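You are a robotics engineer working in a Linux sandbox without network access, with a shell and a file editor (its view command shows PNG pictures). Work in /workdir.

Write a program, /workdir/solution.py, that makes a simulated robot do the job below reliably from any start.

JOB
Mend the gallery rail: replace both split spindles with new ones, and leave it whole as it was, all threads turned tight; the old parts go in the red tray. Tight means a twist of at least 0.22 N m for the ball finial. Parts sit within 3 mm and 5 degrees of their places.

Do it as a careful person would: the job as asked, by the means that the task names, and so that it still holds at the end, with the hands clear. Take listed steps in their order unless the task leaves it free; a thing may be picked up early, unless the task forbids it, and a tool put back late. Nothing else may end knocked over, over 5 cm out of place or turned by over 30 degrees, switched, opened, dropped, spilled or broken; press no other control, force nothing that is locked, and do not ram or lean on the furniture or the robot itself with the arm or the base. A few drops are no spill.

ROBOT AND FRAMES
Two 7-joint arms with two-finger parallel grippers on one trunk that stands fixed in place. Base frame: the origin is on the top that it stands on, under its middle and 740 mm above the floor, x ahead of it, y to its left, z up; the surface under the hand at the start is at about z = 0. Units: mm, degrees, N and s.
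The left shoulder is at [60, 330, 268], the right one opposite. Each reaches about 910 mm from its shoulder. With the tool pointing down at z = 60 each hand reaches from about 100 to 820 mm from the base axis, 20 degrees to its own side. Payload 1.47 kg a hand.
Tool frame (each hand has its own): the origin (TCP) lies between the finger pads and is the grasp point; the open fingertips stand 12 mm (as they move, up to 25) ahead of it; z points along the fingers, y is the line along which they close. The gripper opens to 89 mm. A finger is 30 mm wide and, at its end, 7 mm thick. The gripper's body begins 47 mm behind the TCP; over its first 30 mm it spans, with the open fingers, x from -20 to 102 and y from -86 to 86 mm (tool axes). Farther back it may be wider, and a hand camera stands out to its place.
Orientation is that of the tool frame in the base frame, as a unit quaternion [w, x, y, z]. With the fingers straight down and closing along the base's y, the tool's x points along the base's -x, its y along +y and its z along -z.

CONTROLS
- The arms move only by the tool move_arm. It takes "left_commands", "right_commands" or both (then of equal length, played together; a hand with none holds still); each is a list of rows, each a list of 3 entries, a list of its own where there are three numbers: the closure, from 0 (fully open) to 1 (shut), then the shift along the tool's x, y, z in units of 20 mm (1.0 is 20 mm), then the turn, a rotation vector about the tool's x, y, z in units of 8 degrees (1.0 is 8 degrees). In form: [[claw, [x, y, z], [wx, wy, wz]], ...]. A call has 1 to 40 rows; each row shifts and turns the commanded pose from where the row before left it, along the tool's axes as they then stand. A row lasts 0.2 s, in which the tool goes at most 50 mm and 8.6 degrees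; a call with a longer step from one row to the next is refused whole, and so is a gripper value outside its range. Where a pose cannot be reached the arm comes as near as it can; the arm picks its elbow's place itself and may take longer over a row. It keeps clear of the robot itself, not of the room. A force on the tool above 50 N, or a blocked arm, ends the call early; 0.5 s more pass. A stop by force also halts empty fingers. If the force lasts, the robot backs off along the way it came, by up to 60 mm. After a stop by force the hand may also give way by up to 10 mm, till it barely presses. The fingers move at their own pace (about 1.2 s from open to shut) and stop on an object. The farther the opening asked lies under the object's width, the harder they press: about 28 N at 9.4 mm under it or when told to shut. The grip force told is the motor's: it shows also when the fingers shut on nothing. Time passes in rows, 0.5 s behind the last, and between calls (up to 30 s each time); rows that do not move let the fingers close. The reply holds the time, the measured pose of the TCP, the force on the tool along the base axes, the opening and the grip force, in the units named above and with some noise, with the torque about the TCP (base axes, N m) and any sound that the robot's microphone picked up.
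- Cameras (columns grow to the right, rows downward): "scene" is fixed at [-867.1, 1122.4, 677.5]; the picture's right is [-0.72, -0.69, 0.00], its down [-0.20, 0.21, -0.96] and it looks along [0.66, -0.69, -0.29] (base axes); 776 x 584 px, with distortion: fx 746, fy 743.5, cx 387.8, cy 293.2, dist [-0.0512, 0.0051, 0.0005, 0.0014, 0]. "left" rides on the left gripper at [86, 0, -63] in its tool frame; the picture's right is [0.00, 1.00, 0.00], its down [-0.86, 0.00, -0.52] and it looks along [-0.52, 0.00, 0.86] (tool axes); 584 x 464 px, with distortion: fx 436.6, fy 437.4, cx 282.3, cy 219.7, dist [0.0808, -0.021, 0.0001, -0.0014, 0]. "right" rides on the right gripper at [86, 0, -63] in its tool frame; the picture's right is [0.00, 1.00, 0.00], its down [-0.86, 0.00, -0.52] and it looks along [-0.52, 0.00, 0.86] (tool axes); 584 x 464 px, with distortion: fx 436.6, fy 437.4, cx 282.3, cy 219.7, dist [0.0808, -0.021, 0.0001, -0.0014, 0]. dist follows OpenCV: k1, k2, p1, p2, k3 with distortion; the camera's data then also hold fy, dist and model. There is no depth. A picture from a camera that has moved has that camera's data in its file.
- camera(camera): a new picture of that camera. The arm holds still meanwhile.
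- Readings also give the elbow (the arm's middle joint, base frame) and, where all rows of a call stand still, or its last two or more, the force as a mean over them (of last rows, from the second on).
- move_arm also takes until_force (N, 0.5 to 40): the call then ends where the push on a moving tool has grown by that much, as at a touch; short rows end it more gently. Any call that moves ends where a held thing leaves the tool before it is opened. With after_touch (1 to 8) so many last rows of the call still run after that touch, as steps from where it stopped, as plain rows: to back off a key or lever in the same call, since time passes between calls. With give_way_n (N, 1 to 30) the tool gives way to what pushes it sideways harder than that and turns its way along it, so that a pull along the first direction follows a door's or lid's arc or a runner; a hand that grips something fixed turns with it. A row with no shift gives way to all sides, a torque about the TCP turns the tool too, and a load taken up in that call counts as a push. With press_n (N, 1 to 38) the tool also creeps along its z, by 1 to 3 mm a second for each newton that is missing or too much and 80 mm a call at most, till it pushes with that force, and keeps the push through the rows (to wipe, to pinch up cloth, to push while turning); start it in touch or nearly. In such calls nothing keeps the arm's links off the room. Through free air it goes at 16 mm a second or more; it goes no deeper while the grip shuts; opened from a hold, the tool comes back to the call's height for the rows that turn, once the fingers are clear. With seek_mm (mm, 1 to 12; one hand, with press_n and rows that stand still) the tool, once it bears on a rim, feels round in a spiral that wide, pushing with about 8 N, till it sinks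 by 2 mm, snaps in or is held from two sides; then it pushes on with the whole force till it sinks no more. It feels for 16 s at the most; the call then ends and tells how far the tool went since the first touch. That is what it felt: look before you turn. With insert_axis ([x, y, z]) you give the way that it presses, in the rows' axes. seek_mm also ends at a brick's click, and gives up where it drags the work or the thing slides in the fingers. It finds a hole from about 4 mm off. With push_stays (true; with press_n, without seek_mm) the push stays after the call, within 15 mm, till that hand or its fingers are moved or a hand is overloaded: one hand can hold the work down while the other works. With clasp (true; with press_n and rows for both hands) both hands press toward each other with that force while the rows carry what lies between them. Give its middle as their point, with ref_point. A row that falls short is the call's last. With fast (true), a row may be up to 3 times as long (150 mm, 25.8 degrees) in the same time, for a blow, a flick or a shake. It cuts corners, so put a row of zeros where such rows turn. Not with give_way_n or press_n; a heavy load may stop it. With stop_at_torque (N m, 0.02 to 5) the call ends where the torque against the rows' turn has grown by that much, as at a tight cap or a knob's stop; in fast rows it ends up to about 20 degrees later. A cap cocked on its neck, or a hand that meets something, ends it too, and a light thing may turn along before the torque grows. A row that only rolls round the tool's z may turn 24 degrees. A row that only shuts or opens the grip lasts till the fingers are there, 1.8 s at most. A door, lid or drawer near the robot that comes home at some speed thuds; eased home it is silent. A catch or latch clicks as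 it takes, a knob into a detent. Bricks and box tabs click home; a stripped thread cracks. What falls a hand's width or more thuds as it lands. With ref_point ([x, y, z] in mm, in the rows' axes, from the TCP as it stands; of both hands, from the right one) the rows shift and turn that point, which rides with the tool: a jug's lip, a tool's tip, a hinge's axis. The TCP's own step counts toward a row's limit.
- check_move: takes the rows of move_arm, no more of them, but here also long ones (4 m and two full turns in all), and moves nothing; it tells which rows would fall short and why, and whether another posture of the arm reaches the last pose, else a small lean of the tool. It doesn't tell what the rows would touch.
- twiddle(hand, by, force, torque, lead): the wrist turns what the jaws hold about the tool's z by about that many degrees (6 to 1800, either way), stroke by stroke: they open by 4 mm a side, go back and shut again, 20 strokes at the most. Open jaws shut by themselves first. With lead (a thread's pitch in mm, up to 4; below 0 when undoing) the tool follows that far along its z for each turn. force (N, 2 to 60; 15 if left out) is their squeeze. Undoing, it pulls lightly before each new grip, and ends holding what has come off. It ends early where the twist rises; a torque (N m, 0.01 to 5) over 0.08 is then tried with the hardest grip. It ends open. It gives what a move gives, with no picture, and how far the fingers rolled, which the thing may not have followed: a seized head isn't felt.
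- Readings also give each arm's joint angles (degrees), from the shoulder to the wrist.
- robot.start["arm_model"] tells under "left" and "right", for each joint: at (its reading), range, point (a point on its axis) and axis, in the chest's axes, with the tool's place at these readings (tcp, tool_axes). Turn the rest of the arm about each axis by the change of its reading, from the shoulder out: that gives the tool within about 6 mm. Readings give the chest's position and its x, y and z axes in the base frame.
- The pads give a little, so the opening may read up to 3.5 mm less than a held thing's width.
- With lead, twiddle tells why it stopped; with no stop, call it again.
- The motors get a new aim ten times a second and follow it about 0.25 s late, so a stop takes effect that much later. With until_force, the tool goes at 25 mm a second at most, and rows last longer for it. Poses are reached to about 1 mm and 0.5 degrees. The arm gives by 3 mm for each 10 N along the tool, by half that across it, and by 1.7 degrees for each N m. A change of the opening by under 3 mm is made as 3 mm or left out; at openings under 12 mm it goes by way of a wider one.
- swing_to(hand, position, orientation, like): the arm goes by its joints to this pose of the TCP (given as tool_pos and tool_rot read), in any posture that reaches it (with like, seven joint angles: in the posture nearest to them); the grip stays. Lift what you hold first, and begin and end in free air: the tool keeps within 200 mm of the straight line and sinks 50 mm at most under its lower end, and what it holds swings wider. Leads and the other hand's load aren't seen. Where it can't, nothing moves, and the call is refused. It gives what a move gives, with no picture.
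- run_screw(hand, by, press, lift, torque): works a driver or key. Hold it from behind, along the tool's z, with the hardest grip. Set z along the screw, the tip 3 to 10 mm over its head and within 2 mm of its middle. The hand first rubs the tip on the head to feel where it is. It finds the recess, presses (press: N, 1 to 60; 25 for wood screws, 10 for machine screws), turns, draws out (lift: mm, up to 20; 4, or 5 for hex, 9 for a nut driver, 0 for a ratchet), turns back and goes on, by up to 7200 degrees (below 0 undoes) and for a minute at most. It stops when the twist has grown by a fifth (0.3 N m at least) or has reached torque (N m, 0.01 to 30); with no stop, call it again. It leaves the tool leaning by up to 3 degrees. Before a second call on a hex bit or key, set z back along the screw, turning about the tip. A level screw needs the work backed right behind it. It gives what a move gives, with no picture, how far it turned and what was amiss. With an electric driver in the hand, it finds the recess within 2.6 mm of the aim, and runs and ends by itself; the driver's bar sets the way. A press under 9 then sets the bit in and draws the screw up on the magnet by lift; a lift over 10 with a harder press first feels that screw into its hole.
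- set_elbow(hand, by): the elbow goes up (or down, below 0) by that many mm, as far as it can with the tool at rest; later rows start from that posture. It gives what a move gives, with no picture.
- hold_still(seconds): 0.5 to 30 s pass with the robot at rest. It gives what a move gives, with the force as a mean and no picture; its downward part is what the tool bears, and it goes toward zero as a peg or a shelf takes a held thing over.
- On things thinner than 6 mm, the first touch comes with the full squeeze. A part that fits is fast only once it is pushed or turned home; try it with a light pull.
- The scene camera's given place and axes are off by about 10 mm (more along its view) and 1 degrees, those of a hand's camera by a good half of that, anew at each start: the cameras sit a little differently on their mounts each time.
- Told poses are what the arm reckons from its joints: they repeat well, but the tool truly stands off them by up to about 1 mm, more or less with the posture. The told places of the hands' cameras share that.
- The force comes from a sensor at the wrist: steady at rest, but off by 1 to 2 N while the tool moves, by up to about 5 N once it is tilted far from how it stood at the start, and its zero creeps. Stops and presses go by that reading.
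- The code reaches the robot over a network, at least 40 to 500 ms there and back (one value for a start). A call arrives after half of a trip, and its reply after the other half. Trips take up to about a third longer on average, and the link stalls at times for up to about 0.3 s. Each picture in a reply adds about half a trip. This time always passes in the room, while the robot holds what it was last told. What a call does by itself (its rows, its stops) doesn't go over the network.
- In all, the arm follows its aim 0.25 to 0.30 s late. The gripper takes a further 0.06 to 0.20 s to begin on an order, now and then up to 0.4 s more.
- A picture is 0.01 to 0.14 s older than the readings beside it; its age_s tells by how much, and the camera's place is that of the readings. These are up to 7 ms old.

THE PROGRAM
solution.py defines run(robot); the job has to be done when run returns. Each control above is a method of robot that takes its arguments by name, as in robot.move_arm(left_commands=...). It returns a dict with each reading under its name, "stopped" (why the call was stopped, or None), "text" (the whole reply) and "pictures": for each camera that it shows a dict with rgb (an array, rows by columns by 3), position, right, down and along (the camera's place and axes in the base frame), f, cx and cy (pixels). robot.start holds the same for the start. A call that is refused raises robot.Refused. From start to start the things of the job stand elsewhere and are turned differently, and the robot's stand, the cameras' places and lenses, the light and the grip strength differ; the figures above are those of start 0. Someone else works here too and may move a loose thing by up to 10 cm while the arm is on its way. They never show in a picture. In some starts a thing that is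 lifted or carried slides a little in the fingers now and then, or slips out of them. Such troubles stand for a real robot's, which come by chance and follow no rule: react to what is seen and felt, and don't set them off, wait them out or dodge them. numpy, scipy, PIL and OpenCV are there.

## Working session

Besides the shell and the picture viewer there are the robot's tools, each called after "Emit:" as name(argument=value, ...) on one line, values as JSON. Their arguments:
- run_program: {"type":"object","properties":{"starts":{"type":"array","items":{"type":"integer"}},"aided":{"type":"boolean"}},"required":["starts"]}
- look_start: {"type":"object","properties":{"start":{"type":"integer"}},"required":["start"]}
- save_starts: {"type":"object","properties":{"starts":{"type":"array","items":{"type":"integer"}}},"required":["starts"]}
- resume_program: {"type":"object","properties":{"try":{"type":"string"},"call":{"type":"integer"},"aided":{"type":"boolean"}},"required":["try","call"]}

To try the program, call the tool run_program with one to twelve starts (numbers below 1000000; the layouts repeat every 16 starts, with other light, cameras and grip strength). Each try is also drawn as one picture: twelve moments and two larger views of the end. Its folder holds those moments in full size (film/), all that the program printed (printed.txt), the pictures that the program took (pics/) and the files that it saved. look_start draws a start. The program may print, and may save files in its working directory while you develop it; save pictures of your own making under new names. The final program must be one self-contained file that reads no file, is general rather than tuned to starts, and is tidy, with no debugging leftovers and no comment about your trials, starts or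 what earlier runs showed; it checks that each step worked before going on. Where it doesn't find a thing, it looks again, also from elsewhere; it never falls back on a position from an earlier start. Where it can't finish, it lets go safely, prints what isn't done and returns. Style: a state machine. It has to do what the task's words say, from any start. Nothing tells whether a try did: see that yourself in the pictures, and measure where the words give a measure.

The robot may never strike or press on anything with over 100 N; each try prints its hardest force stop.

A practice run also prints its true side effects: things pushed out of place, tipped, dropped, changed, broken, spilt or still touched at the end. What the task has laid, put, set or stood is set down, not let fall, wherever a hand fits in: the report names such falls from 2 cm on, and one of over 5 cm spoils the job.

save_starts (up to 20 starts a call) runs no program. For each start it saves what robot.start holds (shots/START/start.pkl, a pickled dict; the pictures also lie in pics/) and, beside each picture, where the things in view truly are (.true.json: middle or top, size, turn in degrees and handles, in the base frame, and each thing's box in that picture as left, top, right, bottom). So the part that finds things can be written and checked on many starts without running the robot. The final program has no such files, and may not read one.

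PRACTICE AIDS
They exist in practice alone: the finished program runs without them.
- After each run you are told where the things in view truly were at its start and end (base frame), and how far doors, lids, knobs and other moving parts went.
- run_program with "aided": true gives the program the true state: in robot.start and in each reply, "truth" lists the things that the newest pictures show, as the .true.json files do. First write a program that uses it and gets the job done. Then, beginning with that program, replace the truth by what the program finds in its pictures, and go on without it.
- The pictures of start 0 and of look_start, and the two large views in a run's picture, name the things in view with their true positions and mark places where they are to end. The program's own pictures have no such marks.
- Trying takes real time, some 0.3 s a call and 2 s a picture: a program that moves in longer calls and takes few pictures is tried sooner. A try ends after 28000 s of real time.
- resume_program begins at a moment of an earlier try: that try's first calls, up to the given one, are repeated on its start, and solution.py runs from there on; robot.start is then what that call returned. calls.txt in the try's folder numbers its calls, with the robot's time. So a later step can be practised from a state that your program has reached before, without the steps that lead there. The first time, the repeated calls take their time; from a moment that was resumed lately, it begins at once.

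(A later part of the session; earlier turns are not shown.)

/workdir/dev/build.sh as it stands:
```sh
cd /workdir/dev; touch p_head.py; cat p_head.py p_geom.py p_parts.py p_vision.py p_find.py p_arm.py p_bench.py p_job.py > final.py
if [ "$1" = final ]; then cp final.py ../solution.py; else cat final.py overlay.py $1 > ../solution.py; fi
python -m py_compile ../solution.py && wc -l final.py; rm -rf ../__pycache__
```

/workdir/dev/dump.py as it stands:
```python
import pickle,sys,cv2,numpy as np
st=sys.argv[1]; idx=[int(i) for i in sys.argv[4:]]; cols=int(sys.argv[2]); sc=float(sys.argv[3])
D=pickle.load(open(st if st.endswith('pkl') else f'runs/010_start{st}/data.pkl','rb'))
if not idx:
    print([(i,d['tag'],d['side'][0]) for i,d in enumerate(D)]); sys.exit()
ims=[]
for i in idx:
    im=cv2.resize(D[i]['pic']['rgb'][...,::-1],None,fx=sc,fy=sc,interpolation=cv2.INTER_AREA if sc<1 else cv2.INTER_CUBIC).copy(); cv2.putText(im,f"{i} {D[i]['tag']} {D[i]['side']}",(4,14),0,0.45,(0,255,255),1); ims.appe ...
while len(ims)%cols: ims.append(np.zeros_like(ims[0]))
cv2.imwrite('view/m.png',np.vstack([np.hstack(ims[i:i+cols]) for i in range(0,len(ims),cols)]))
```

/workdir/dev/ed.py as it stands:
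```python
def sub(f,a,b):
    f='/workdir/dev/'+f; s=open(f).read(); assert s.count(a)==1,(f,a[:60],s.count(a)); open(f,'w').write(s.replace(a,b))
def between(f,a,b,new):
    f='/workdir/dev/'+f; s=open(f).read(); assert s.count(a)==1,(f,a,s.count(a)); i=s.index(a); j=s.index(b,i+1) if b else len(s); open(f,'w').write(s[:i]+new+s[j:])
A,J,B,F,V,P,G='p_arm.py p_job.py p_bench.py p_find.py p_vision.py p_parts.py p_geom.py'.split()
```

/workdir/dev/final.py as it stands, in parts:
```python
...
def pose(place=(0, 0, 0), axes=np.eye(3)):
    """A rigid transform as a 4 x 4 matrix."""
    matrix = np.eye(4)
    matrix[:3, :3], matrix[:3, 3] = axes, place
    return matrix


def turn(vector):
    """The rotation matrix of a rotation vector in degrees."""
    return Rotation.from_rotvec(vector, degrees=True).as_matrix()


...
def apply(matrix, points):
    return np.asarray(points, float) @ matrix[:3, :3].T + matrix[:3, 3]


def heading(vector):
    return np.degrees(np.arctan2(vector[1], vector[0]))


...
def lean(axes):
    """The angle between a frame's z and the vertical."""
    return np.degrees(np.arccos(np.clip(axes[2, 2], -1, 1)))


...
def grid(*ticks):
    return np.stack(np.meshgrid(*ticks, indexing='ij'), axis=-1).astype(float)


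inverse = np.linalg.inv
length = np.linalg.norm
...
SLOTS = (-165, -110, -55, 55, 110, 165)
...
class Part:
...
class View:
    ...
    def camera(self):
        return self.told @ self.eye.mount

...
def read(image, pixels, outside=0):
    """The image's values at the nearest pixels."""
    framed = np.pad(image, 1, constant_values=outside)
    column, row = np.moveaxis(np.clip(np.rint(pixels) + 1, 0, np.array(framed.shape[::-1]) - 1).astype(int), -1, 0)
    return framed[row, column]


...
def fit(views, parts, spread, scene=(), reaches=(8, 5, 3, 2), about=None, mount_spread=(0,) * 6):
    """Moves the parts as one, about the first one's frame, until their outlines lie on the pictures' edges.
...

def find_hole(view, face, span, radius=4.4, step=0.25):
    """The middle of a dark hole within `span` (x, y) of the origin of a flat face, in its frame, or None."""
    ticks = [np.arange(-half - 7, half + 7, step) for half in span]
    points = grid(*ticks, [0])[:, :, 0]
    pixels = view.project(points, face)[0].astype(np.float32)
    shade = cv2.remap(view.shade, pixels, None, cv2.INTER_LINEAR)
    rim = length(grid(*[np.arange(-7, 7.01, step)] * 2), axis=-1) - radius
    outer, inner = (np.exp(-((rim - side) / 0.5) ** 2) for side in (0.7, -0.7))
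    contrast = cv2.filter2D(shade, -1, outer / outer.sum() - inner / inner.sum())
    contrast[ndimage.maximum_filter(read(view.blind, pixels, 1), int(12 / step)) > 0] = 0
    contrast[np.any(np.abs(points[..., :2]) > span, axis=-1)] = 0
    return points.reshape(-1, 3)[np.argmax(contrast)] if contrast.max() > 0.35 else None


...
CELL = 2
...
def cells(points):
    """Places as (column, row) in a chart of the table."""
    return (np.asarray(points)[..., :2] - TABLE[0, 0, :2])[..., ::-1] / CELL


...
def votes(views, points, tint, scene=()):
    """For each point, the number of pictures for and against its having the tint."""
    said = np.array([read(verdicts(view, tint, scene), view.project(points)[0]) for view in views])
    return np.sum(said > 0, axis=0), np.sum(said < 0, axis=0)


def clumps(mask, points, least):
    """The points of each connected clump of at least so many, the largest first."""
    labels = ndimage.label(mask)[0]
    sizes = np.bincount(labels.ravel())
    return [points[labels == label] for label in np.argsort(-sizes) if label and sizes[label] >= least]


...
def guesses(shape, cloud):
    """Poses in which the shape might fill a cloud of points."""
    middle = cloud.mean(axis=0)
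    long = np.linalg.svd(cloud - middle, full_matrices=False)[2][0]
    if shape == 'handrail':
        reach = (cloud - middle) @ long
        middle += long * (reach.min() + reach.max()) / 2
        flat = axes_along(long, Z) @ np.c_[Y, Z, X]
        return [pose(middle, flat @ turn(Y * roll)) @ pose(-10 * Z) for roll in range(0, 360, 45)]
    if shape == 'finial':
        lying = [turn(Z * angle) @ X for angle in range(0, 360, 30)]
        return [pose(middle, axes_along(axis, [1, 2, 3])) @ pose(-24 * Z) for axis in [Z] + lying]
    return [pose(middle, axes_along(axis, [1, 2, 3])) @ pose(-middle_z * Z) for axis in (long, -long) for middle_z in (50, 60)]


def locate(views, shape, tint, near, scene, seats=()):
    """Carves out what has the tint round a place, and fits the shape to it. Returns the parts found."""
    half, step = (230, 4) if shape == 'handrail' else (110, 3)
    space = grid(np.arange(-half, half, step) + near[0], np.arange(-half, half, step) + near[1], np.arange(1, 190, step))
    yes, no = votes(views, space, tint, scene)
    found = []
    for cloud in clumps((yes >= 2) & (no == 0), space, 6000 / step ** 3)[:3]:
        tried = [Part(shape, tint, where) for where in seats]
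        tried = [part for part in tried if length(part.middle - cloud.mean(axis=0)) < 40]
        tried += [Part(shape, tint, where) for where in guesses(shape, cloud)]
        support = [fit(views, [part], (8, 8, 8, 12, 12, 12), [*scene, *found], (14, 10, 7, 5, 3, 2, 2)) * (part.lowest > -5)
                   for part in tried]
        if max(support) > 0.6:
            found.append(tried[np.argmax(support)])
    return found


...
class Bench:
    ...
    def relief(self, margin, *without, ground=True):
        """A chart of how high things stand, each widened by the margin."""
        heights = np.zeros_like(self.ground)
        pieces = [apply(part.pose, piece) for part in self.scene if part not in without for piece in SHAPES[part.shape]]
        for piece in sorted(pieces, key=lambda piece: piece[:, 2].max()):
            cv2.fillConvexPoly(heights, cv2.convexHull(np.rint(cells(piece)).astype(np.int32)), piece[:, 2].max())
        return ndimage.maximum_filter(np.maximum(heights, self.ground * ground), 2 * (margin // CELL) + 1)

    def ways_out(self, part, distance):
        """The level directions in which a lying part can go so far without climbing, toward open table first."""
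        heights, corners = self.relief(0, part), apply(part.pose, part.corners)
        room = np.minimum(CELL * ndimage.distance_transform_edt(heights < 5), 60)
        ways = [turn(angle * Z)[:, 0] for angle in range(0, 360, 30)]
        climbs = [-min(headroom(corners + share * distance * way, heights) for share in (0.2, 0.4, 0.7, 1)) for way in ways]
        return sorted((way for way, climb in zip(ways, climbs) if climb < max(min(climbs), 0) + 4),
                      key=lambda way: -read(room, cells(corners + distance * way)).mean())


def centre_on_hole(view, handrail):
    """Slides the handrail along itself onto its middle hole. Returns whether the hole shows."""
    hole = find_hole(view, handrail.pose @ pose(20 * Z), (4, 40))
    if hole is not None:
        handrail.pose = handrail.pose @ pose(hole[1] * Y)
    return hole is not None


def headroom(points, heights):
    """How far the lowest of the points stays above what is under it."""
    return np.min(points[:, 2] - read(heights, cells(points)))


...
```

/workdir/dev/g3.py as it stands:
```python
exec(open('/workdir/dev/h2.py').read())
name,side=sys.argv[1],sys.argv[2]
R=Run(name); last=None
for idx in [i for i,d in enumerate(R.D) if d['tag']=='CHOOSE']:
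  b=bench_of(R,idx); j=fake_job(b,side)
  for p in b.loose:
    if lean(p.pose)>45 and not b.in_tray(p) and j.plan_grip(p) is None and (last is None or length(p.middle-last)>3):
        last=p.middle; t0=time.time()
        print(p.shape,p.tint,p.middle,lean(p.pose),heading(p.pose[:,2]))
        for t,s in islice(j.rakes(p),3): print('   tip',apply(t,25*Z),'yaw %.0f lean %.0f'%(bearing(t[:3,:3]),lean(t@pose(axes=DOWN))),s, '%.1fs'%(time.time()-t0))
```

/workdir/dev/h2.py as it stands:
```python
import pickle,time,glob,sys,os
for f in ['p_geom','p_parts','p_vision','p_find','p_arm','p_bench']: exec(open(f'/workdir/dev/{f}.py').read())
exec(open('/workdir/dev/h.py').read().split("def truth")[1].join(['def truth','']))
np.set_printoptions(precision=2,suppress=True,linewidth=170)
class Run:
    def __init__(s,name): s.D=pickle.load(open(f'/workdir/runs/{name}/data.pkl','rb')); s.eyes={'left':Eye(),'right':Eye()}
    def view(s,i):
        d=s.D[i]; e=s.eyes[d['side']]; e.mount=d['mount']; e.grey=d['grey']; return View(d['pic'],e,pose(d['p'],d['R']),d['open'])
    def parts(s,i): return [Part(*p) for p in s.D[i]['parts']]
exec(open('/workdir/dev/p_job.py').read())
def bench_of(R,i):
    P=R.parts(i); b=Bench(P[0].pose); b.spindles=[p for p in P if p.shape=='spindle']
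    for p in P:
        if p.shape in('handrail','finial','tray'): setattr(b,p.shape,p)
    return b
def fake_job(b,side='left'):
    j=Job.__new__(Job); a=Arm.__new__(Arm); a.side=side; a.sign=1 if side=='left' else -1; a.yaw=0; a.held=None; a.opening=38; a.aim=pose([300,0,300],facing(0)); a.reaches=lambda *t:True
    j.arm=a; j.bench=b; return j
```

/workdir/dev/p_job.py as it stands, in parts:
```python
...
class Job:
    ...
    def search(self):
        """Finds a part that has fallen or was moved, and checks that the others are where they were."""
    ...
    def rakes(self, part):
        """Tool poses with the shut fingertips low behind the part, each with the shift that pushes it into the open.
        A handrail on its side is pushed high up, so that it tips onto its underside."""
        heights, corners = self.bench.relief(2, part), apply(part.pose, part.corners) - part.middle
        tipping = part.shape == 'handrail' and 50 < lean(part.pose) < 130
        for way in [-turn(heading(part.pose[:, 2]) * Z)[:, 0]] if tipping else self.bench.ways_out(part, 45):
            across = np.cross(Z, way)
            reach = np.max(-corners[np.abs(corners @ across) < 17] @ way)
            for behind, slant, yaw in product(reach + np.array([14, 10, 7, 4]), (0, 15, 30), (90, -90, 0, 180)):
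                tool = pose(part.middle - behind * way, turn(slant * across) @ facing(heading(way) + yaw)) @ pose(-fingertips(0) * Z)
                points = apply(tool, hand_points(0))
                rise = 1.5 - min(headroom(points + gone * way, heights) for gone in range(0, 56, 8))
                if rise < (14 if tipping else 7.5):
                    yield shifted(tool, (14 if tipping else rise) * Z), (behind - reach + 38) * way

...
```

View /workdir/view/m.png

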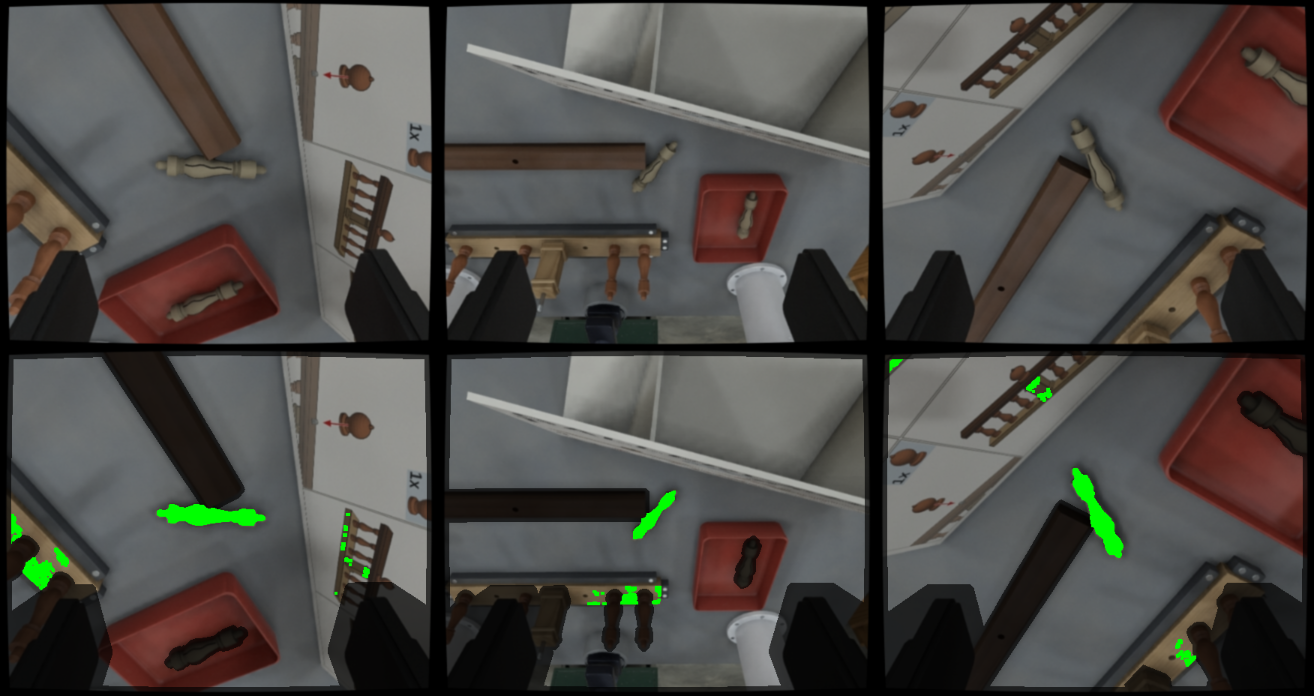

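```bash
cd /workdir; python - <<'E'
exec(open('dev/ed.py').read())
sub(F,"for roll in range(0, 360, 45)]","for roll in (0, 90, -90)]")
between(F,"def locate(",None,'''def tell_faces(views, handrail):
    """Turns the handrail's pose over if it shows the other face: only the underside has holes for the spindles."""
    sights = [apply(inverse(handrail.pose), view.camera[:3, 3]) for view in views]
    view, sight = max(zip(views, sights), key=lambda entry: abs(entry[1][2]) / length(entry[1]))
    face = handrail.pose @ pose(20 * Z * (sight[2] > 0))
    holes = sum(find_hole(view, face @ pose(slot * Y), (5, 25)) is not None for slot in SLOTS)
    if (holes > 2) == (sight[2] > 0):
        handrail.pose = handrail.pose @ pose(20 * Z, turn(180 * Y))


def locate(views, shape, tint, near, scene, seats=()):
    """Carves out what has the tint round a place, and fits the shape to it. Returns the parts found."""
    half, step, roll = (230, 4, 0) if shape == 'handrail' else (110, 3, 12)
    space = grid(np.arange(-half, half, step) + near[0], np.arange(-half, half, step) + near[1], np.arange(1, 190, step))
    yes, no = votes(views, space, tint, scene)
    found = []
    for cloud in clumps((yes >= 2) & (no == 0), space, 6000 / step ** 3)[:3]:
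        tried = [Part(shape, tint, where) for where in seats]
        tried = [part for part in tried if length(part.middle - cloud.mean(axis=0)) < 40]
        for layer in (cloud, cloud[cloud[:, 2] < 24]):
            tried += [Part(shape, tint, where) for where in guesses(shape, layer)] if len(layer) > 50 else []
        support = [fit(views, [part], (8, 8, 8, 12, roll, 12), [*scene, *found], (14, 10, 7, 5, 3, 2, 2)) * (part.lowest > -5)
                   for part in tried]
        if max(support) > 0.6:
            found.append(tried[np.argmax(support)])
            if shape == 'handrail':
                tell_faces(views, found[-1])
    return found
''')
between(B,"    def ways_out(","\n\ndef centre_on_hole",'''    def ways_out(self, part):
        """The level shifts that a lying part can make without climbing, those that end in the open first."""
        heights, corners = self.relief(0, part), apply(part.pose, part.corners)
        room = np.minimum(CELL * ndimage.distance_transform_edt(heights < 5), 60)
        shifts = [distance * turn(angle * Z)[:, 0] for angle in range(0, 360, 30) for distance in (40, 24)]
        climbs = [-min(headroom(corners + share * shift, heights) for share in (0.3, 0.6, 1)) for shift in shifts]
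        return sorted((shift for shift, climb in zip(shifts, climbs) if climb < max(min(climbs), 0) + 4),
                      key=lambda shift: -read(room, cells(corners + shift)).mean())
''')
sub(J,"""        for way in [-turn(heading(part.pose[:, 2]) * Z)[:, 0]] if tipping else self.bench.ways_out(part, 45):
            across = np.cross(Z, way)
""","""        for shift in [-36 * turn(heading(part.pose[:, 2]) * Z)[:, 0]] if tipping else self.bench.ways_out(part):
            way, across = np.array([shift, np.cross(Z, shift)]) / length(shift)
""")
sub(J,"for gone in range(0, 56, 8))","for gone in np.arange(0, length(shift) + 12, 6))")
sub(J,"(behind - reach + 38) * way","shift + (behind - reach - 7) * way")
E
sh dev/build.sh inj.py; cat > dev/g6.py <<'E'
exec(open('/workdir/dev/h2.py').read())
import re
for d in sorted(glob.glob(f'/workdir/runs/{sys.argv[1]}*')):
    name=d.split('/')[-1]; R=None; looks=[]; state=None
    for l in open(d+'/log.txt'):
        if 'STATE' in l: state=l.split()[2]
        m=re.search(r'look (\d+)',l)
        if m: looks.append(int(m[1]))
        m=re.search(r"found \[(.*?)\] \['(handrail)/(\w+) mid=(.*)",l)
        if m and state=='SEARCH':
            R=R or Run(name); near=np.array(m[1].split(),float); views=[R.view(i) for i in looks[-3:]]; t0=time.time()
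            f=locate(views,m[2],m[3],near,R.parts(looks[-1]))
            T=[t for i in looks[-3:] for t in R.D[i]['truth'] if t['name']=='handrail'][-1]
            print(name,looks[-3:],[(p.middle-T['centre'],round(lean(p.pose)),round(heading(p.pose[:,2]))) for p in f],T['centre'],T['tilt'],'%.0fs'%(time.time()-t0),flush=True)
E
python dev/g6.py 01[789]; python dev/g3.py 019_start0 left
```

```text
1337 final.py
017_start0 [31, 32, 33] [(array([ 0.61,  1.22, -1.06]), 0, 87)] [315.0, -28.0, 10.0] 0 3s
017_start20 [36, 37, 38] [(array([-0.67,  1.11, -1.53]), 0, -91)] [349.0, 74.0, 10.0] 0 3s
017_start21 [82, 83, 84] [(array([ 0.04, -0.11, -0.75]), 0, -89)] [320.0, 77.0, 10.0] 0 3s
017_start4 [31, 32, 33] [(array([-1.04,  0.48, -1.96]), 0, 88)] [323.0, 77.0, 10.0] 0 3s
018_start0 [36, 37, 38] [(array([-0.43,  0.13, -1.29]), 0, 85)] [324.0, -26.0, 10.0] 0 3s
018_start21 [50, 51, 52] [(array([-0.04,  0.2 , -0.75]), 0, -91)] [316.0, 78.0, 10.0] 0 3s
018_start22 [38, 39, 40] [(array([-1.35, -1.12, -0.97]), 0, -88)] [300.0, 75.0, 10.0] 0 3s
018_start22 [119, 120, 121] [(array([-12.69, -36.92,  -0.32]), 0, 73)] [324.0, 78.0, 10.0] 0 2s
019_start20 [49, 50, 51] [(array([ 0.28, -2.62, -0.52]), 0, 90)] [204.0, 75.0, 122.0] 0 3s
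019_start20 [195, 196, 197] [(array([-0.58, -0.62, -0.44]), 90, 2)] [326.0, 83.0, 20.0] 90 2s
019_start20 [213, 214, 215] [(array([ 0.37,  0.78, -0.96]), 90, 4)] [282.0, 66.0, 20.0] 90 3s
019_start20 [224, 225, 226] [(array([-0.46,  0.58, -1.11]), 90, 4)] [342.0, 59.0, 20.0] 90 2s
019_start20 [235, 236, 237] [(array([ 0.49,  1.06, -0.84]), 90, 7)] [299.0, 41.0, 20.0] 90 2s
019_start20 [246, 247, 248] [(array([ 0.61,  1.03, -0.88]), 90, 9)] [343.0, 61.0, 20.0] 90 1s
019_start21 [36, 37, 38] [(array([ 0.1 ,  0.18, -0.26]), 0, -90)] [419.0, 75.0, 10.0] 0 2s
019_start22 [77, 78, 79] [(array([-4.78, 19.67, -1.37]), 0, 99)] [405.0, 88.0, 10.0] 0 1s
019_start4 [36, 37, 38] [(array([-0.26,  0.62, -0.91]), 0, -90)] [342.0, 75.0, 10.0] 0 3s
019_start4 [122, 123, 124] [(array([-0.77,  0.59, -0.92]), 0, -90)] [379.0, 55.0, 10.0] 0 1s
spindle new [265.3    9.35  11.61] 92.86485179352684 -92.25936126705662
   tip [244.08   9.35  17.7 ] yaw 0 lean 30 [27.  0.  0.] 0.4s
   tip [244.08   9.35  18.98] yaw 180 lean 30 [27.  0.  0.] 0.4s
   tip [247.08   9.35  16.25] yaw 90 lean 30 [24.  0.  0.] 0.4s
spindle new [268.85  96.05  11.26] 92.68123416745078 -90.10842120953555
   tip [248.46 107.82  17.52] yaw 60 lean 15 [ 18.19 -10.5    0.  ] 0.2s
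   tip [248.46 107.82  18.  ] yaw 60 lean 30 [ 18.19 -10.5    0.  ] 0.2s
   tip [248.46 107.82  17.7 ] yaw -30 lean 30 [ 18.19 -10.5    0.  ] 0.2s
```

```bash
cd /workdir; python - <<'E'
exec(open('dev/ed.py').read())
between(B,"def centre_on_hole(","def headroom(","")
between(F,"def tell_faces(","def locate(",'''def centre_on_hole(view, handrail):
    """Slides the handrail's pose along itself onto its middle hole, if that shows."""
    hole = find_hole(view, handrail.pose @ pose(20 * Z), (4, 40))
    if hole is not None:
        handrail.pose = handrail.pose @ pose(hole[1] * Y)


def tell_faces(views, handrail):
    """Turns the handrail's pose over if it shows the other face: only the underside has holes for the spindles."""
    sights = [apply(inverse(handrail.pose), view.camera[:3, 3]) for view in views]
    view, sight = max(zip(views, sights), key=lambda entry: abs(entry[1][2]) / length(entry[1]))
    face = handrail.pose @ pose(20 * Z * (sight[2] > 0))
    holes = sum(find_hole(view, face @ pose(slot * Y), (5, 25)) is not None for slot in SLOTS)
    if (holes > 2) == (sight[2] > 0):
        handrail.pose = handrail.pose @ pose(20 * Z, turn(180 * Y))
    if holes <= 2:
        centre_on_hole(view, handrail)


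''')
E
sh dev/build.sh inj.py; python dev/g6.py 01[89]_start2[02]; python dev/dump.py runs/019_start20/data.pkl 2 1 196 214
```

```text
1338 final.py
018_start22 [38, 39, 40] [(array([-1.33, -1.87, -0.97]), 0, -88)] [300.0, 75.0, 10.0] 0 3s
018_start22 [119, 120, 121] [(array([-0.93,  0.53, -0.33]), 0, 73)] [324.0, 78.0, 10.0] 0 2s
019_start20 [49, 50, 51] [(array([ 0.28, -2.62, -0.52]), 0, 90)] [204.0, 75.0, 122.0] 0 3s
019_start20 [195, 196, 197] [(array([-0.58, -0.62, -0.44]), 90, 2)] [326.0, 83.0, 20.0] 90 2s
019_start20 [213, 214, 215] [(array([ 0.37,  0.78, -0.96]), 90, 4)] [282.0, 66.0, 20.0] 90 3s
019_start20 [224, 225, 226] [(array([-0.46,  0.58, -1.11]), 90, 4)] [342.0, 59.0, 20.0] 90 2s
019_start20 [235, 236, 237] [(array([ 0.49,  1.06, -0.84]), 90, 7)] [299.0, 41.0, 20.0] 90 3s
019_start20 [246, 247, 248] [(array([ 0.61,  1.03, -0.88]), 90, 9)] [343.0, 61.0, 20.0] 90 1s
019_start22 [77, 78, 79] [(array([-1.5 , -1.08, -1.31]), 0, 99)] [405.0, 88.0, 10.0] 0 1s
```

View /workdir/view/m.png

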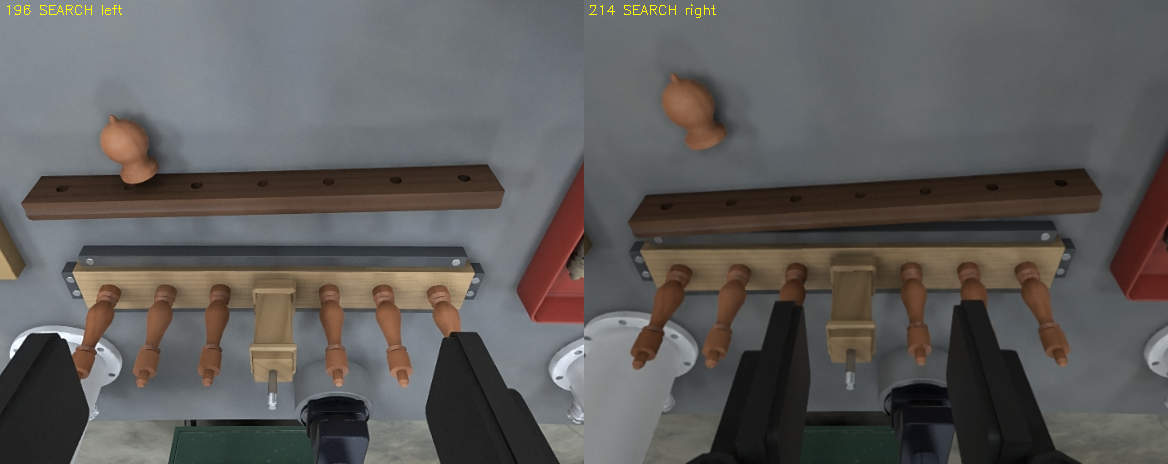

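```bash
cd /workdir; python - <<'E'
exec(open('dev/ed.py').read())
sub(V,"def find_hole(view, face, span, radius=4.4, step=0.25):","def find_hole(view, face, span, least=0.35, radius=4.4, step=0.25):")
sub(V,"contrast.max() > 0.35","contrast.max() > least")
s=open('dev/g6.py').read()
s=s.replace("import re\n","""import re
_tf=tell_faces
def tell_faces(views,handrail):
    sights = [apply(inverse(handrail.pose), view.camera[:3, 3]) for view in views]
    view, sight = max(zip(views, sights), key=lambda entry: abs(entry[1][2]) / length(entry[1]))
    face = handrail.pose @ pose(20 * Z * (sight[2] > 0))
    print('   ',[sum(find_hole(view, face @ pose(slot * Y), (5, 25),l) is not None for slot in SLOTS) for l in (0.04,.06,.08,.1,.15,.2,.25,.3)])
    _tf(views,handrail)
""")
open('dev/g7.py','w').write(s)
E
python dev/g7.py 01[79] | cut -c1-120
```

```text
    [0, 0, 0, 0, 0, 0, 0, 0]
017_start0 [31, 32, 33] [(array([ 0.65,  1.97, -1.06]), 0, 87)] [315.0, -28.0, 10.0] 0 3s
    [0, 0, 0, 0, 0, 0, 0, 0]
017_start20 [36, 37, 38] [(array([-0.7 , -0.39, -1.53]), 0, -91)] [349.0, 74.0, 10.0] 0 3s
    [0, 0, 0, 0, 0, 0, 0, 0]
017_start21 [82, 83, 84] [(array([ 0.05, -0.61, -0.76]), 0, -89)] [320.0, 77.0, 10.0] 0 3s
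    [0, 0, 0, 0, 0, 0, 0, 0]
017_start4 [31, 32, 33] [(array([-1.06, -0.52, -1.95]), 0, 88)] [323.0, 77.0, 10.0] 0 3s
    [1, 1, 0, 0, 0, 0, 0, 0]
019_start20 [49, 50, 51] [(array([ 0.28, -2.62, -0.52]), 0, 90)] [204.0, 75.0, 122.0] 0 3s
    [6, 6, 6, 6, 6, 5, 4, 2]
019_start20 [195, 196, 197] [(array([-0.58, -0.62, -0.44]), 90, 2)] [326.0, 83.0, 20.0] 90 2s
    [6, 6, 6, 6, 6, 5, 3, 2]
019_start20 [213, 214, 215] [(array([ 0.37,  0.78, -0.96]), 90, 4)] [282.0, 66.0, 20.0] 90 3s
    [6, 6, 6, 6, 6, 4, 3, 2]
019_start20 [224, 225, 226] [(array([-0.46,  0.58, -1.11]), 90, 4)] [342.0, 59.0, 20.0] 90 2s
    [6, 6, 6, 6, 6, 5, 2, 2]
019_start20 [235, 236, 237] [(array([ 0.49,  1.06, -0.84]), 90, 7)] [299.0, 41.0, 20.0] 90 3s
    [6, 6, 6, 6, 6, 6, 2, 2]
019_start20 [246, 247, 248] [(array([ 0.61,  1.03, -0.88]), 90, 9)] [343.0, 61.0, 20.0] 90 2s
    [1, 0, 0, 0, 0, 0, 0, 0]
019_start21 [36, 37, 38] [(array([ 0.1 ,  0.18, -0.26]), 0, -90)] [419.0, 75.0, 10.0] 0 3s
    [0, 0, 0, 0, 0, 0, 0, 0]
019_start22 [77, 78, 79] [(array([-1.5 , -1.08, -1.31]), 0, 99)] [405.0, 88.0, 10.0] 0 2s
    [0, 0, 0, 0, 0, 0, 0, 0]
019_start4 [36, 37, 38] [(array([-0.27,  0.12, -0.91]), 0, -90)] [342.0, 75.0, 10.0] 0 3s
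    [0, 0, 0, 0, 0, 0, 0, 0]
019_start4 [122, 123, 124] [(array([-0.78,  0.09, -0.92]), 0, -90)] [379.0, 55.0, 10.0] 0 2s
```

```bash
cd /workdir; python - <<'E'
exec(open('dev/ed.py').read())
sub(F,"(5, 25)) is not None","(5, 25), least=0.12) is not None")
E
sh dev/build.sh inj.py
```

```text
1338 final.py
```

Emit:
run_program(starts=[0,1,4,8,20,21,22,16], aided=true)

```text
start 0: the program ran to its end; ended at 1723 s after 959 calls; force stops 0; side effects: none; picture: runs/020_start0/film.png
truly, at the start (base frame, mm): turned spindle middle [205.0, 140.0, 67.0], turned -90.0 degrees; turned spindle middle [242.0, 303.0, 65.0], turned -90.0 degrees; turned spindle middle [205.0, 30.0, 67.0], turned -90.0 degrees; turned spindle middle [242.0, 247.0, 65.0], turned -90.0 degrees; turned spindle middle [205.0, -135.0, 67.0], turned -90.0 degrees; turned spindle middle [205.0, -190.0, 67.0], turned -90.0 degrees; handrail middle [205.0, -25.0, 122.0], turned -90.0 degrees; ball finial middle [205.0, -25.0, 157.0], turned -90.0 degrees; split spindle middle [205.0, 85.0, 67.0], turned -90.0 degrees; split spindle middle [205.0, -80.0, 67.0], turned -90.0 degrees; rail leaflet middle [522.0, -345.0, 133.0], turned -79.0 degrees; gallery rail base middle [205.0, -25.0, 72.0], turned -90.0 degrees; red tray middle [275.0, -345.0, 20.0], turned -90.0 degrees
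truly, at the end (base frame, mm): turned spindle middle [205.0, 140.0, 67.0], turned -90.0 degrees; turned spindle middle [205.0, -80.0, 67.0], turned -76.0 degrees; turned spindle middle [205.0, 30.0, 67.0], turned -90.0 degrees; turned spindle middle [205.0, 85.0, 67.0], turned -97.0 degrees; turned spindle middle [205.0, -135.0, 67.0], turned -90.0 degrees; turned spindle middle [205.0, -190.0, 67.0], turned -90.0 degrees; handrail middle [412.0, -25.0, 10.0], turned -90.0 degrees; ball finial middle [396.0, 246.0, 25.0], turned -92.0 degrees; split spindle middle [283.0, -313.0, 15.0], turned 91.0 degrees; split spindle middle [283.0, -366.0, 15.0], turned -90.0 degrees; scrap tray top [275.0, -345.0, 4.0], turned -90.0 degrees; red tray middle [275.0, -345.0, 20.0], turned -90.0 degrees; rail leaflet middle [582.0, -323.0, 133.0], turned -94.0 degrees
truly, parts that move: near roller conveyor number twenty-seven roller turns from 0 (shut) to 360 (open) degrees: 0 at the start, 0 to 0 on the way, 0 at the end
PARK: (injected) handrail at [283. -12. 186.]
LIFT: (injected) split at [235. -80. 131.]
GRASP: the right arm was stopped: stopped in row 4 (right hand): the arm was blocked (forearm on something outside); the commanded pose is now the measured one
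GRASP: the right arm was stopped: stopped in row 4 (right hand): the arm was blocked (forearm on something outside); the commanded pose is now the measured one
GRASP: the right arm was stopped: stopped in row 4 (right hand): the arm was blocked (forearm on something outside); the commanded pose is now the measured one
LIFT: (injected) new at [243. 248. 124.]
SEAT_SPINDLE: (injected) new at [254. 186. 131.]
MAKE_ROOM: the handrail had to be raked into the open
MAKE_ROOM: the handrail had to be raked into the open
MAKE_ROOM: the handrail had to be raked into the open
MAKE_ROOM: the handrail had to be raked into the open
MAKE_ROOM: the handrail had to be raked into the open
Not done: the handrail is not on; the finial is not on and tight

start 1: the program ran to its end; ended at 1528 s after 761 calls; force stops 0; side effects: none; picture: runs/020_start1/film.png
truly, at the start (base frame, mm): turned spindle middle [205.0, 140.0, 67.0], turned -90.0 degrees; turned spindle middle [242.0, 303.0, 65.0], turned -90.0 degrees; turned spindle middle [205.0, 30.0, 67.0], turned -90.0 degrees; turned spindle middle [242.0, 247.0, 65.0], turned -90.0 degrees; turned spindle middle [205.0, -135.0, 67.0], turned -90.0 degrees; turned spindle middle [205.0, -190.0, 67.0], turned -90.0 degrees; handrail middle [205.0, -25.0, 122.0], turned -90.0 degrees; ball finial middle [205.0, -25.0, 157.0], turned -90.0 degrees; split spindle middle [205.0, 85.0, 67.0], turned -90.0 degrees; split spindle middle [205.0, -80.0, 67.0], turned -90.0 degrees; scrap tray top [275.0, -345.0, 4.0], turned -90.0 degrees; rail leaflet middle [529.0, -299.0, 133.0], turned -94.0 degrees; red tray middle [275.0, -345.0, 20.0], turned -90.0 degrees; gallery rail base middle [205.0, -25.0, 72.0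], turned -90.0 degrees
truly, at the end (base frame, mm): turned spindle middle [205.0, 140.0, 67.0], turned -90.0 degrees; turned spindle middle [205.0, -80.0, 67.0], turned 45.0 degrees; turned spindle middle [205.0, 30.0, 67.0], turned -90.0 degrees; turned spindle middle [205.0, 85.0, 67.0], turned -90.0 degrees; turned spindle middle [205.0, -135.0, 67.0], turned -90.0 degrees; turned spindle middle [205.0, -190.0, 67.0], turned -90.0 degrees; handrail middle [205.0, -25.0, 122.0], turned -90.0 degrees; ball finial middle [205.0, -25.0, 157.0], turned -72.0 degrees; split spindle middle [272.0, -324.0, 15.0], turned 88.0 degrees; split spindle middle [281.0, -368.0, 15.0], turned -91.0 degrees; scrap tray top [275.0, -345.0, 4.0], turned -90.0 degrees; red tray middle [275.0, -345.0, 20.0], turned -90.0 degrees; rail leaflet middle [529.0, -299.0, 133.0], turned -94.0 degrees
truly, parts that move: near roller conveyor number twenty-seven roller turns from 0 (shut) to 360 (open) degrees: 0 at the start, 0 to 0 on the way, 0 at the end
LIFT: the spindle slipped out of the right hand
LIFT: (injected) split at [268.  85. 134.]
SEAT_SPINDLE: (injected) new at [274. -22. 131.]
MAKE_ROOM: the spindle had to be raked into the open
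SEAT_HANDRAIL: (injected) handrail at [378.  -5. 156.]
The rail is mended.

start 4: the program ran to its end; ended at 1167 s after 656 calls; force stops 0; side effects: none; picture: runs/020_start4/film.png
truly, at the start (base frame, mm): turned spindle middle [205.0, 240.0, 67.0], turned -90.0 degrees; turned spindle middle [242.0, 403.0, 65.0], turned -90.0 degrees; turned spindle middle [205.0, 130.0, 67.0], turned -90.0 degrees; turned spindle middle [242.0, 347.0, 65.0], turned -90.0 degrees; turned spindle middle [205.0, -35.0, 67.0], turned -90.0 degrees; turned spindle middle [205.0, -90.0, 67.0], turned -90.0 degrees; handrail middle [205.0, 75.0, 122.0], turned -90.0 degrees; ball finial middle [205.0, 75.0, 157.0], turned -90.0 degrees; split spindle middle [205.0, 185.0, 67.0], turned -90.0 degrees; split spindle middle [205.0, 20.0, 67.0], turned -90.0 degrees; scrap tray top [275.0, -245.0, 4.0], turned -90.0 degrees; rail leaflet middle [551.0, -217.0, 133.0], turned -107.0 degrees; gallery rail base middle [205.0, 75.0, 72.0], turned -90.0 degrees; red tray middle [275.0, -245.0, 20.0], turned -90.0 degrees
truly, at the end (base frame, mm): turned spindle middle [206.0, 240.0, 67.0], turned -90.0 degrees; turned spindle middle [205.0, 20.0, 67.0], turned 46.0 degrees; turned spindle middle [205.0, 130.0, 67.0], turned -90.0 degrees; turned spindle middle [206.0, 185.0, 67.0], turned -90.0 degrees; turned spindle middle [205.0, -35.0, 67.0], turned -90.0 degrees; turned spindle middle [204.0, -90.0, 67.0], turned -90.0 degrees; handrail middle [205.0, 75.0, 122.0], turned -90.0 degrees; ball finial middle [205.0, 75.0, 157.0], turned -59.0 degrees; split spindle middle [278.0, -234.0, 15.0], turned 88.0 degrees; split spindle middle [284.0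, -271.0, 15.0], turned 90.0 degrees; scrap tray top [275.0, -245.0, 4.0], turned -90.0 degrees; red tray middle [275.0, -245.0, 20.0], turned -90.0 degrees
truly, parts that move: near roller conveyor number twenty-seven roller turns from 0 (shut) to 360 (open) degrees: 0 at the start, 0 to 0 on the way, 0 at the end
PARK: (injected) finial at [380. 338.  83.]
PARK: (injected) handrail at [379.  44.  25.]
SEAT_SPINDLE: (injected) new at [275.  49. 132.]
GRASP: something is in the way of the spindle
MAKE_ROOM: the spindle had to be raked into the open
The rail is mended.

start 8: the program ran to its end; ended at 960 s after 518 calls; force stops 0; side effects: none; picture: runs/020_start8/film.png
truly, at the start (base frame, mm): turned spindle middle [205.0, 190.0, 67.0], turned -90.0 degrees; turned spindle middle [242.0, 353.0, 65.0], turned -90.0 degrees; turned spindle middle [205.0, 80.0, 67.0], turned -90.0 degrees; turned spindle middle [242.0, 297.0, 65.0], turned -90.0 degrees; turned spindle middle [205.0, -85.0, 67.0], turned -90.0 degrees; turned spindle middle [205.0, -140.0, 67.0], turned -90.0 degrees; handrail middle [205.0, 25.0, 122.0], turned -90.0 degrees; ball finial middle [205.0, 25.0, 157.0], turned -90.0 degrees; split spindle middle [205.0, 135.0, 67.0], turned -90.0 degrees; split spindle middle [205.0, -30.0, 67.0], turned -90.0 degrees; scrap tray top [275.0, -295.0, 4.0], turned -90.0 degrees; rail leaflet middle [528.0, -320.0, 133.0], turned -97.0 degrees; gallery rail base middle [205.0, 25.0, 72.0], turned -90.0 degrees; red tray middle [275.0, -295.0, 20.0], turned -90.0 degrees
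truly, at the end (base frame, mm): turned spindle middle [242.0, 353.0, 65.0], turned -90.0 degrees; turned spindle middle [204.0, 80.0, 67.0], turned -90.0 degrees; turned spindle middle [242.0, 297.0, 65.0], turned -90.0 degrees; turned spindle middle [204.0, -85.0, 67.0], turned -90.0 degrees; turned spindle middle [204.0, -140.0, 67.0], turned -90.0 degrees; handrail middle [360.0, 44.0, 10.0], turned -90.0 degrees; ball finial middle [432.0, 185.0, 16.0], turned -19.0 degrees; split spindle middle [285.0, -108.0, 11.0], turned -10.0 degrees; split spindle middle [280.0, -318.0, 15.0], turned -99.0 degrees; scrap tray top [274.0, -295.0, 4.0], turned -90.0 degrees; rail leaflet middle [528.0, -320.0, 133.0], turned -97.0 degrees; red tray middle [274.0, -295.0, 20.0], turned -90.0 degrees
truly, parts that move: near roller conveyor number twenty-seven roller turns from 0 (shut) to 360 (open) degrees: 0 at the start, 0 to 0 on the way, 0 at the end
PARK: (injected) finial at [361. 238. 115.]
PARK: (injected) handrail at [359.  43.  38.]
DISCARD: (injected) split at [ 307. -310.  142.]
DISCARD: the spindle slipped out of the right hand
GRASP: the right arm does not reach [ 271. -181.   81.]
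GRASP: the right arm does not reach [ 271. -181.   81.]
GRASP: the right arm does not reach [ 271. -181.   81.]
GRASP: the right arm does not reach [ 271. -181.   81.]
GRASP: the right arm does not reach [ 271. -181.   81.]
Not done: a split spindle is not in the tray; a sound spindle is missing from the rail; the handrail is not on; the finial is not on and tight

start 20: the program ran to its end; ended at 1088 s after 429 calls; force stops 0; side effects: none; picture: runs/020_start20/film.png
truly, at the start (base frame, mm): turned spindle middle [205.0, 240.0, 67.0], turned -90.0 degrees; turned spindle middle [242.0, 403.0, 65.0], turned -90.0 degrees; turned spindle middle [205.0, 130.0, 67.0], turned -90.0 degrees; turned spindle middle [242.0, 347.0, 65.0], turned -90.0 degrees; turned spindle middle [205.0, -35.0, 67.0], turned -90.0 degrees; turned spindle middle [205.0, -90.0, 67.0], turned -90.0 degrees; handrail middle [205.0, 75.0, 122.0], turned -90.0 degrees; ball finial middle [205.0, 75.0, 157.0], turned -90.0 degrees; split spindle middle [205.0, 185.0, 67.0], turned -90.0 degrees; split spindle middle [205.0, 20.0, 67.0], turned -90.0 degrees; rail leaflet middle [551.0, -217.0, 133.0], turned -107.0 degrees; gallery rail base middle [205.0, 75.0, 72.0], turned -90.0 degrees
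truly, at the end (base frame, mm): turned spindle middle [206.0, 240.0, 67.0], turned -90.0 degrees; turned spindle middle [206.0, 20.0, 67.0], turned -90.0 degrees; turned spindle middle [205.0, 130.0, 67.0], turned -90.0 degrees; turned spindle middle [205.0, 185.0, 67.0], turned -90.0 degrees; turned spindle middle [205.0, -35.0, 67.0], turned -90.0 degrees; turned spindle middle [205.0, -90.0, 67.0], turned -90.0 degrees; handrail middle [206.0, 75.0, 122.0], turned -90.0 degrees; ball finial middle [205.0, 76.0, 157.0], turned -61.0 degrees; split spindle middle [280.0, -223.0, 15.0], turned 90.0 degrees; split spindle middle [282.0, -265.0, 15.0], turned 91.0 degrees; scrap tray top [275.0, -245.0, 4.0], turned -90.0 degrees; red tray middle [275.0, -245.0, 20.0], turned -90.0 degrees
truly, parts that move: near roller conveyor number twenty-seven roller turns from 0 (shut) to 360 (open) degrees: 0 at the start, 0 to 0 on the way, 0 at the end
LIFT: (injected) split at [240. 186. 132.]
The rail is mended.

start 21: the program ran to its end; ended at 1031 s after 647 calls; force stops 0; side effects: none; picture: runs/020_start21/film.png
truly, at the start (base frame, mm): turned spindle middle [205.0, 240.0, 67.0], turned -90.0 degrees; turned spindle middle [205.0, 130.0, 67.0], turned -90.0 degrees; turned spindle middle [205.0, -35.0, 67.0], turned -90.0 degrees; turned spindle middle [205.0, -90.0, 67.0], turned -90.0 degrees; handrail middle [205.0, 75.0, 122.0], turned -90.0 degrees; ball finial middle [205.0, 75.0, 157.0], turned -90.0 degrees; split spindle middle [205.0, 185.0, 67.0], turned -90.0 degrees; split spindle middle [205.0, 20.0, 67.0], turned -90.0 degrees; scrap tray top [275.0, -245.0, 4.0], turned -90.0 degrees; rail leaflet middle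 [556.0, -185.0, 133.0], turned -92.0 degrees; gallery rail base middle [205.0, 75.0, 72.0], turned -90.0 degrees; red tray middle [275.0, -245.0, 20.0], turned -90.0 degrees
truly, at the end (base frame, mm): turned spindle middle [205.0, 240.0, 67.0], turned -90.0 degrees; turned spindle middle [273.0, 262.0, 11.0], turned 178.0 degrees; turned spindle middle [205.0, 130.0, 67.0], turned -90.0 degrees; turned spindle middle [205.0, 185.0, 67.0], turned -90.0 degrees; turned spindle middle [205.0, -35.0, 67.0], turned -90.0 degrees; turned spindle middle [204.0, -90.0, 67.0], turned -90.0 degrees; handrail middle [358.0, 93.0, 10.0], turned -88.0 degrees; ball finial middle [304.0, 217.0, 25.0], turned -19.0 degrees; split spindle middle [277.0, -223.0, 15.0], turned 100.0 degrees; split spindle middle [285.0, -259.0, 15.0], turned 92.0 degrees; scrap tray top [274.0, -245.0, 4.0], turned -90.0 degrees; red tray middle [274.0, -245.0, 20.0], turned -90.0 degrees
truly, parts that move: near roller conveyor number twenty-seven roller turns from 0 (shut) to 360 (open) degrees: 0 at the start, 0 to 0 on the way, 0 at the end
PARK: (injected) finial at [324. 244. 189.]
PARK: (injected) handrail at [368.  94. 186.]
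LIFT: (injected) split at [277.  20. 134.]
DISCARD: (injected) split at [299. -48. 145.]
SEAT_SPINDLE: (injected) new at [257. 265. 134.]
MAKE_ROOM: the left hand cannot get at the spindle
MAKE_ROOM: the left hand cannot get at the spindle
MAKE_ROOM: the left hand cannot get at the spindle
MAKE_ROOM: the left hand cannot get at the spindle
MAKE_ROOM: the left hand cannot get at the spindle
Not done: a sound spindle is missing from the rail; the handrail is not on; the finial is not on and tight

start 22: the program ran to its end; ended at 1156 s after 579 calls; force stops 0; side effects: none; picture: runs/020_start22/film.png
truly, at the start (base frame, mm): turned spindle middle [205.0, 240.0, 67.0], turned -90.0 degrees; turned spindle middle [242.0, 403.0, 65.0], turned -90.0 degrees; turned spindle middle [205.0, 130.0, 67.0], turned -90.0 degrees; turned spindle middle [242.0, 347.0, 65.0], turned -90.0 degrees; turned spindle middle [205.0, -35.0, 67.0], turned -90.0 degrees; turned spindle middle [205.0, -90.0, 67.0], turned -90.0 degrees; handrail middle [205.0, 75.0, 122.0], turned -90.0 degrees; ball finial middle [205.0, 75.0, 157.0], turned -90.0 degrees; split spindle middle [205.0, 185.0, 67.0], turned -90.0 degrees; split spindle middle [205.0, 20.0, 67.0], turned -90.0 degrees; scrap tray top [275.0, -245.0, 4.0], turned -90.0 degrees; rail leaflet middle [598.0, -138.0, 133.0], turned -81.0 degrees; gallery rail base middle [205.0, 75.0, 72.0], turned -90.0 degrees; red tray middle [275.0, -245.0, 20.0], turned -90.0 degrees; near roller conveyor number twenty-seven roller middle [810.0, -90.0, 12.0], turned to 0.0 degrees (shut 0.0, open 360.0)
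truly, at the end (base frame, mm): turned spindle middle [205.0, 240.0, 67.0], turned -90.0 degrees; turned spindle middle [206.0, 20.0, 67.0], turned -82.0 degrees; turned spindle middle [205.0, 130.0, 67.0], turned -90.0 degrees; turned spindle middle [205.0, 185.0, 67.0], turned -90.0 degrees; turned spindle middle [206.0, -35.0, 67.0], turned -91.0 degrees; turned spindle middle [206.0, -90.0, 67.0], turned -90.0 degrees; handrail middle [205.0, 75.0, 122.0], turned -90.0 degrees; ball finial middle [205.0, 76.0, 157.0], turned -49.0 degrees; split spindle middle [278.0, -224.0, 15.0], turned -100.0 degrees; split spindle middle [282.0, -260.0, 15.0], turned 92.0 degrees; scrap tray top [274.0, -245.0, 4.0], turned -90.0 degrees; red tray middle [274.0, -245.0, 20.0], turned -90.0 degrees
truly, parts that move: near roller conveyor number twenty-seven roller turns from 0 (shut) to 360 (open) degrees: 0 at the start, 0 to 0 on the way, 0 at the end
DISCARD: (injected) split at [285. 147. 136.]
SEAT_HANDRAIL: (injected) handrail at [291.  85. 186.]
MAKE_ROOM: the handrail had to be raked into the open
The rail is mended.

start 16: the program ran to its end; ended at 1051 s after 571 calls; force stops 0; side effects: none; picture: runs/020_start16/film.png
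truly, at the start (base frame, mm): turned spindle middle [205.0, 140.0, 67.0], turned -90.0 degrees; turned spindle middle [205.0, 30.0, 67.0], turned -90.0 degrees; turned spindle middle [242.0, 247.0, 65.0], turned -90.0 degrees; turned spindle middle [205.0, -135.0, 67.0], turned -90.0 degrees; handrail middle [205.0, -25.0, 122.0], turned -90.0 degrees; ball finial middle [205.0, -25.0, 157.0], turned -90.0 degrees; split spindle middle [205.0, 85.0, 67.0], turned -90.0 degrees; split spindle middle [205.0, -80.0, 67.0], turned -90.0 degrees; rail leaflet middle [522.0, -345.0, 133.0], turned -79.0 degrees; red tray middle [275.0, -345.0, 20.0], turned -90.0 degrees; gallery rail base middle [205.0, -25.0, 72.0], turned -90.0 degrees
truly, at the end (base frame, mm): turned spindle middle [206.0, 140.0, 67.0], turned -90.0 degrees; turned spindle middle [205.0, -81.0, 67.0], turned -90.0 degrees; turned spindle middle [205.0, 30.0, 67.0], turned -90.0 degrees; turned spindle middle [206.0, 85.0, 67.0], turned -93.0 degrees; turned spindle middle [205.0, -136.0, 67.0], turned -90.0 degrees; turned spindle middle [205.0, -191.0, 67.0], turned -90.0 degrees; handrail middle [205.0, -26.0, 122.0], turned -90.0 degrees; ball finial middle [205.0, -25.0, 157.0], turned -68.0 degrees; split spindle middle [279.0, -332.0, 15.0], turned 89.0 degrees; split spindle middle [275.0, -367.0, 15.0], turned -94.0 degrees; scrap tray top [276.0, -345.0, 4.0], turned -90.0 degrees; rail leaflet middle [528.0, -345.0, 133.0], turned -80.0 degrees; red tray middle [276.0, -345.0, 20.0], turned -90.0 degrees
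truly, parts that move: near roller conveyor number twenty-seven roller turns from 0 (shut) to 360 (open) degrees: 0 at the start, 0 to 0 on the way, 0 at the end
DISCARD: (injected) split at [ 298. -246.  139.]
LIFT: (injected) new at [242. 247. 123.]
SEAT_HANDRAIL: (injected) handrail at [348.  -4. 156.]
The rail is mended.
```

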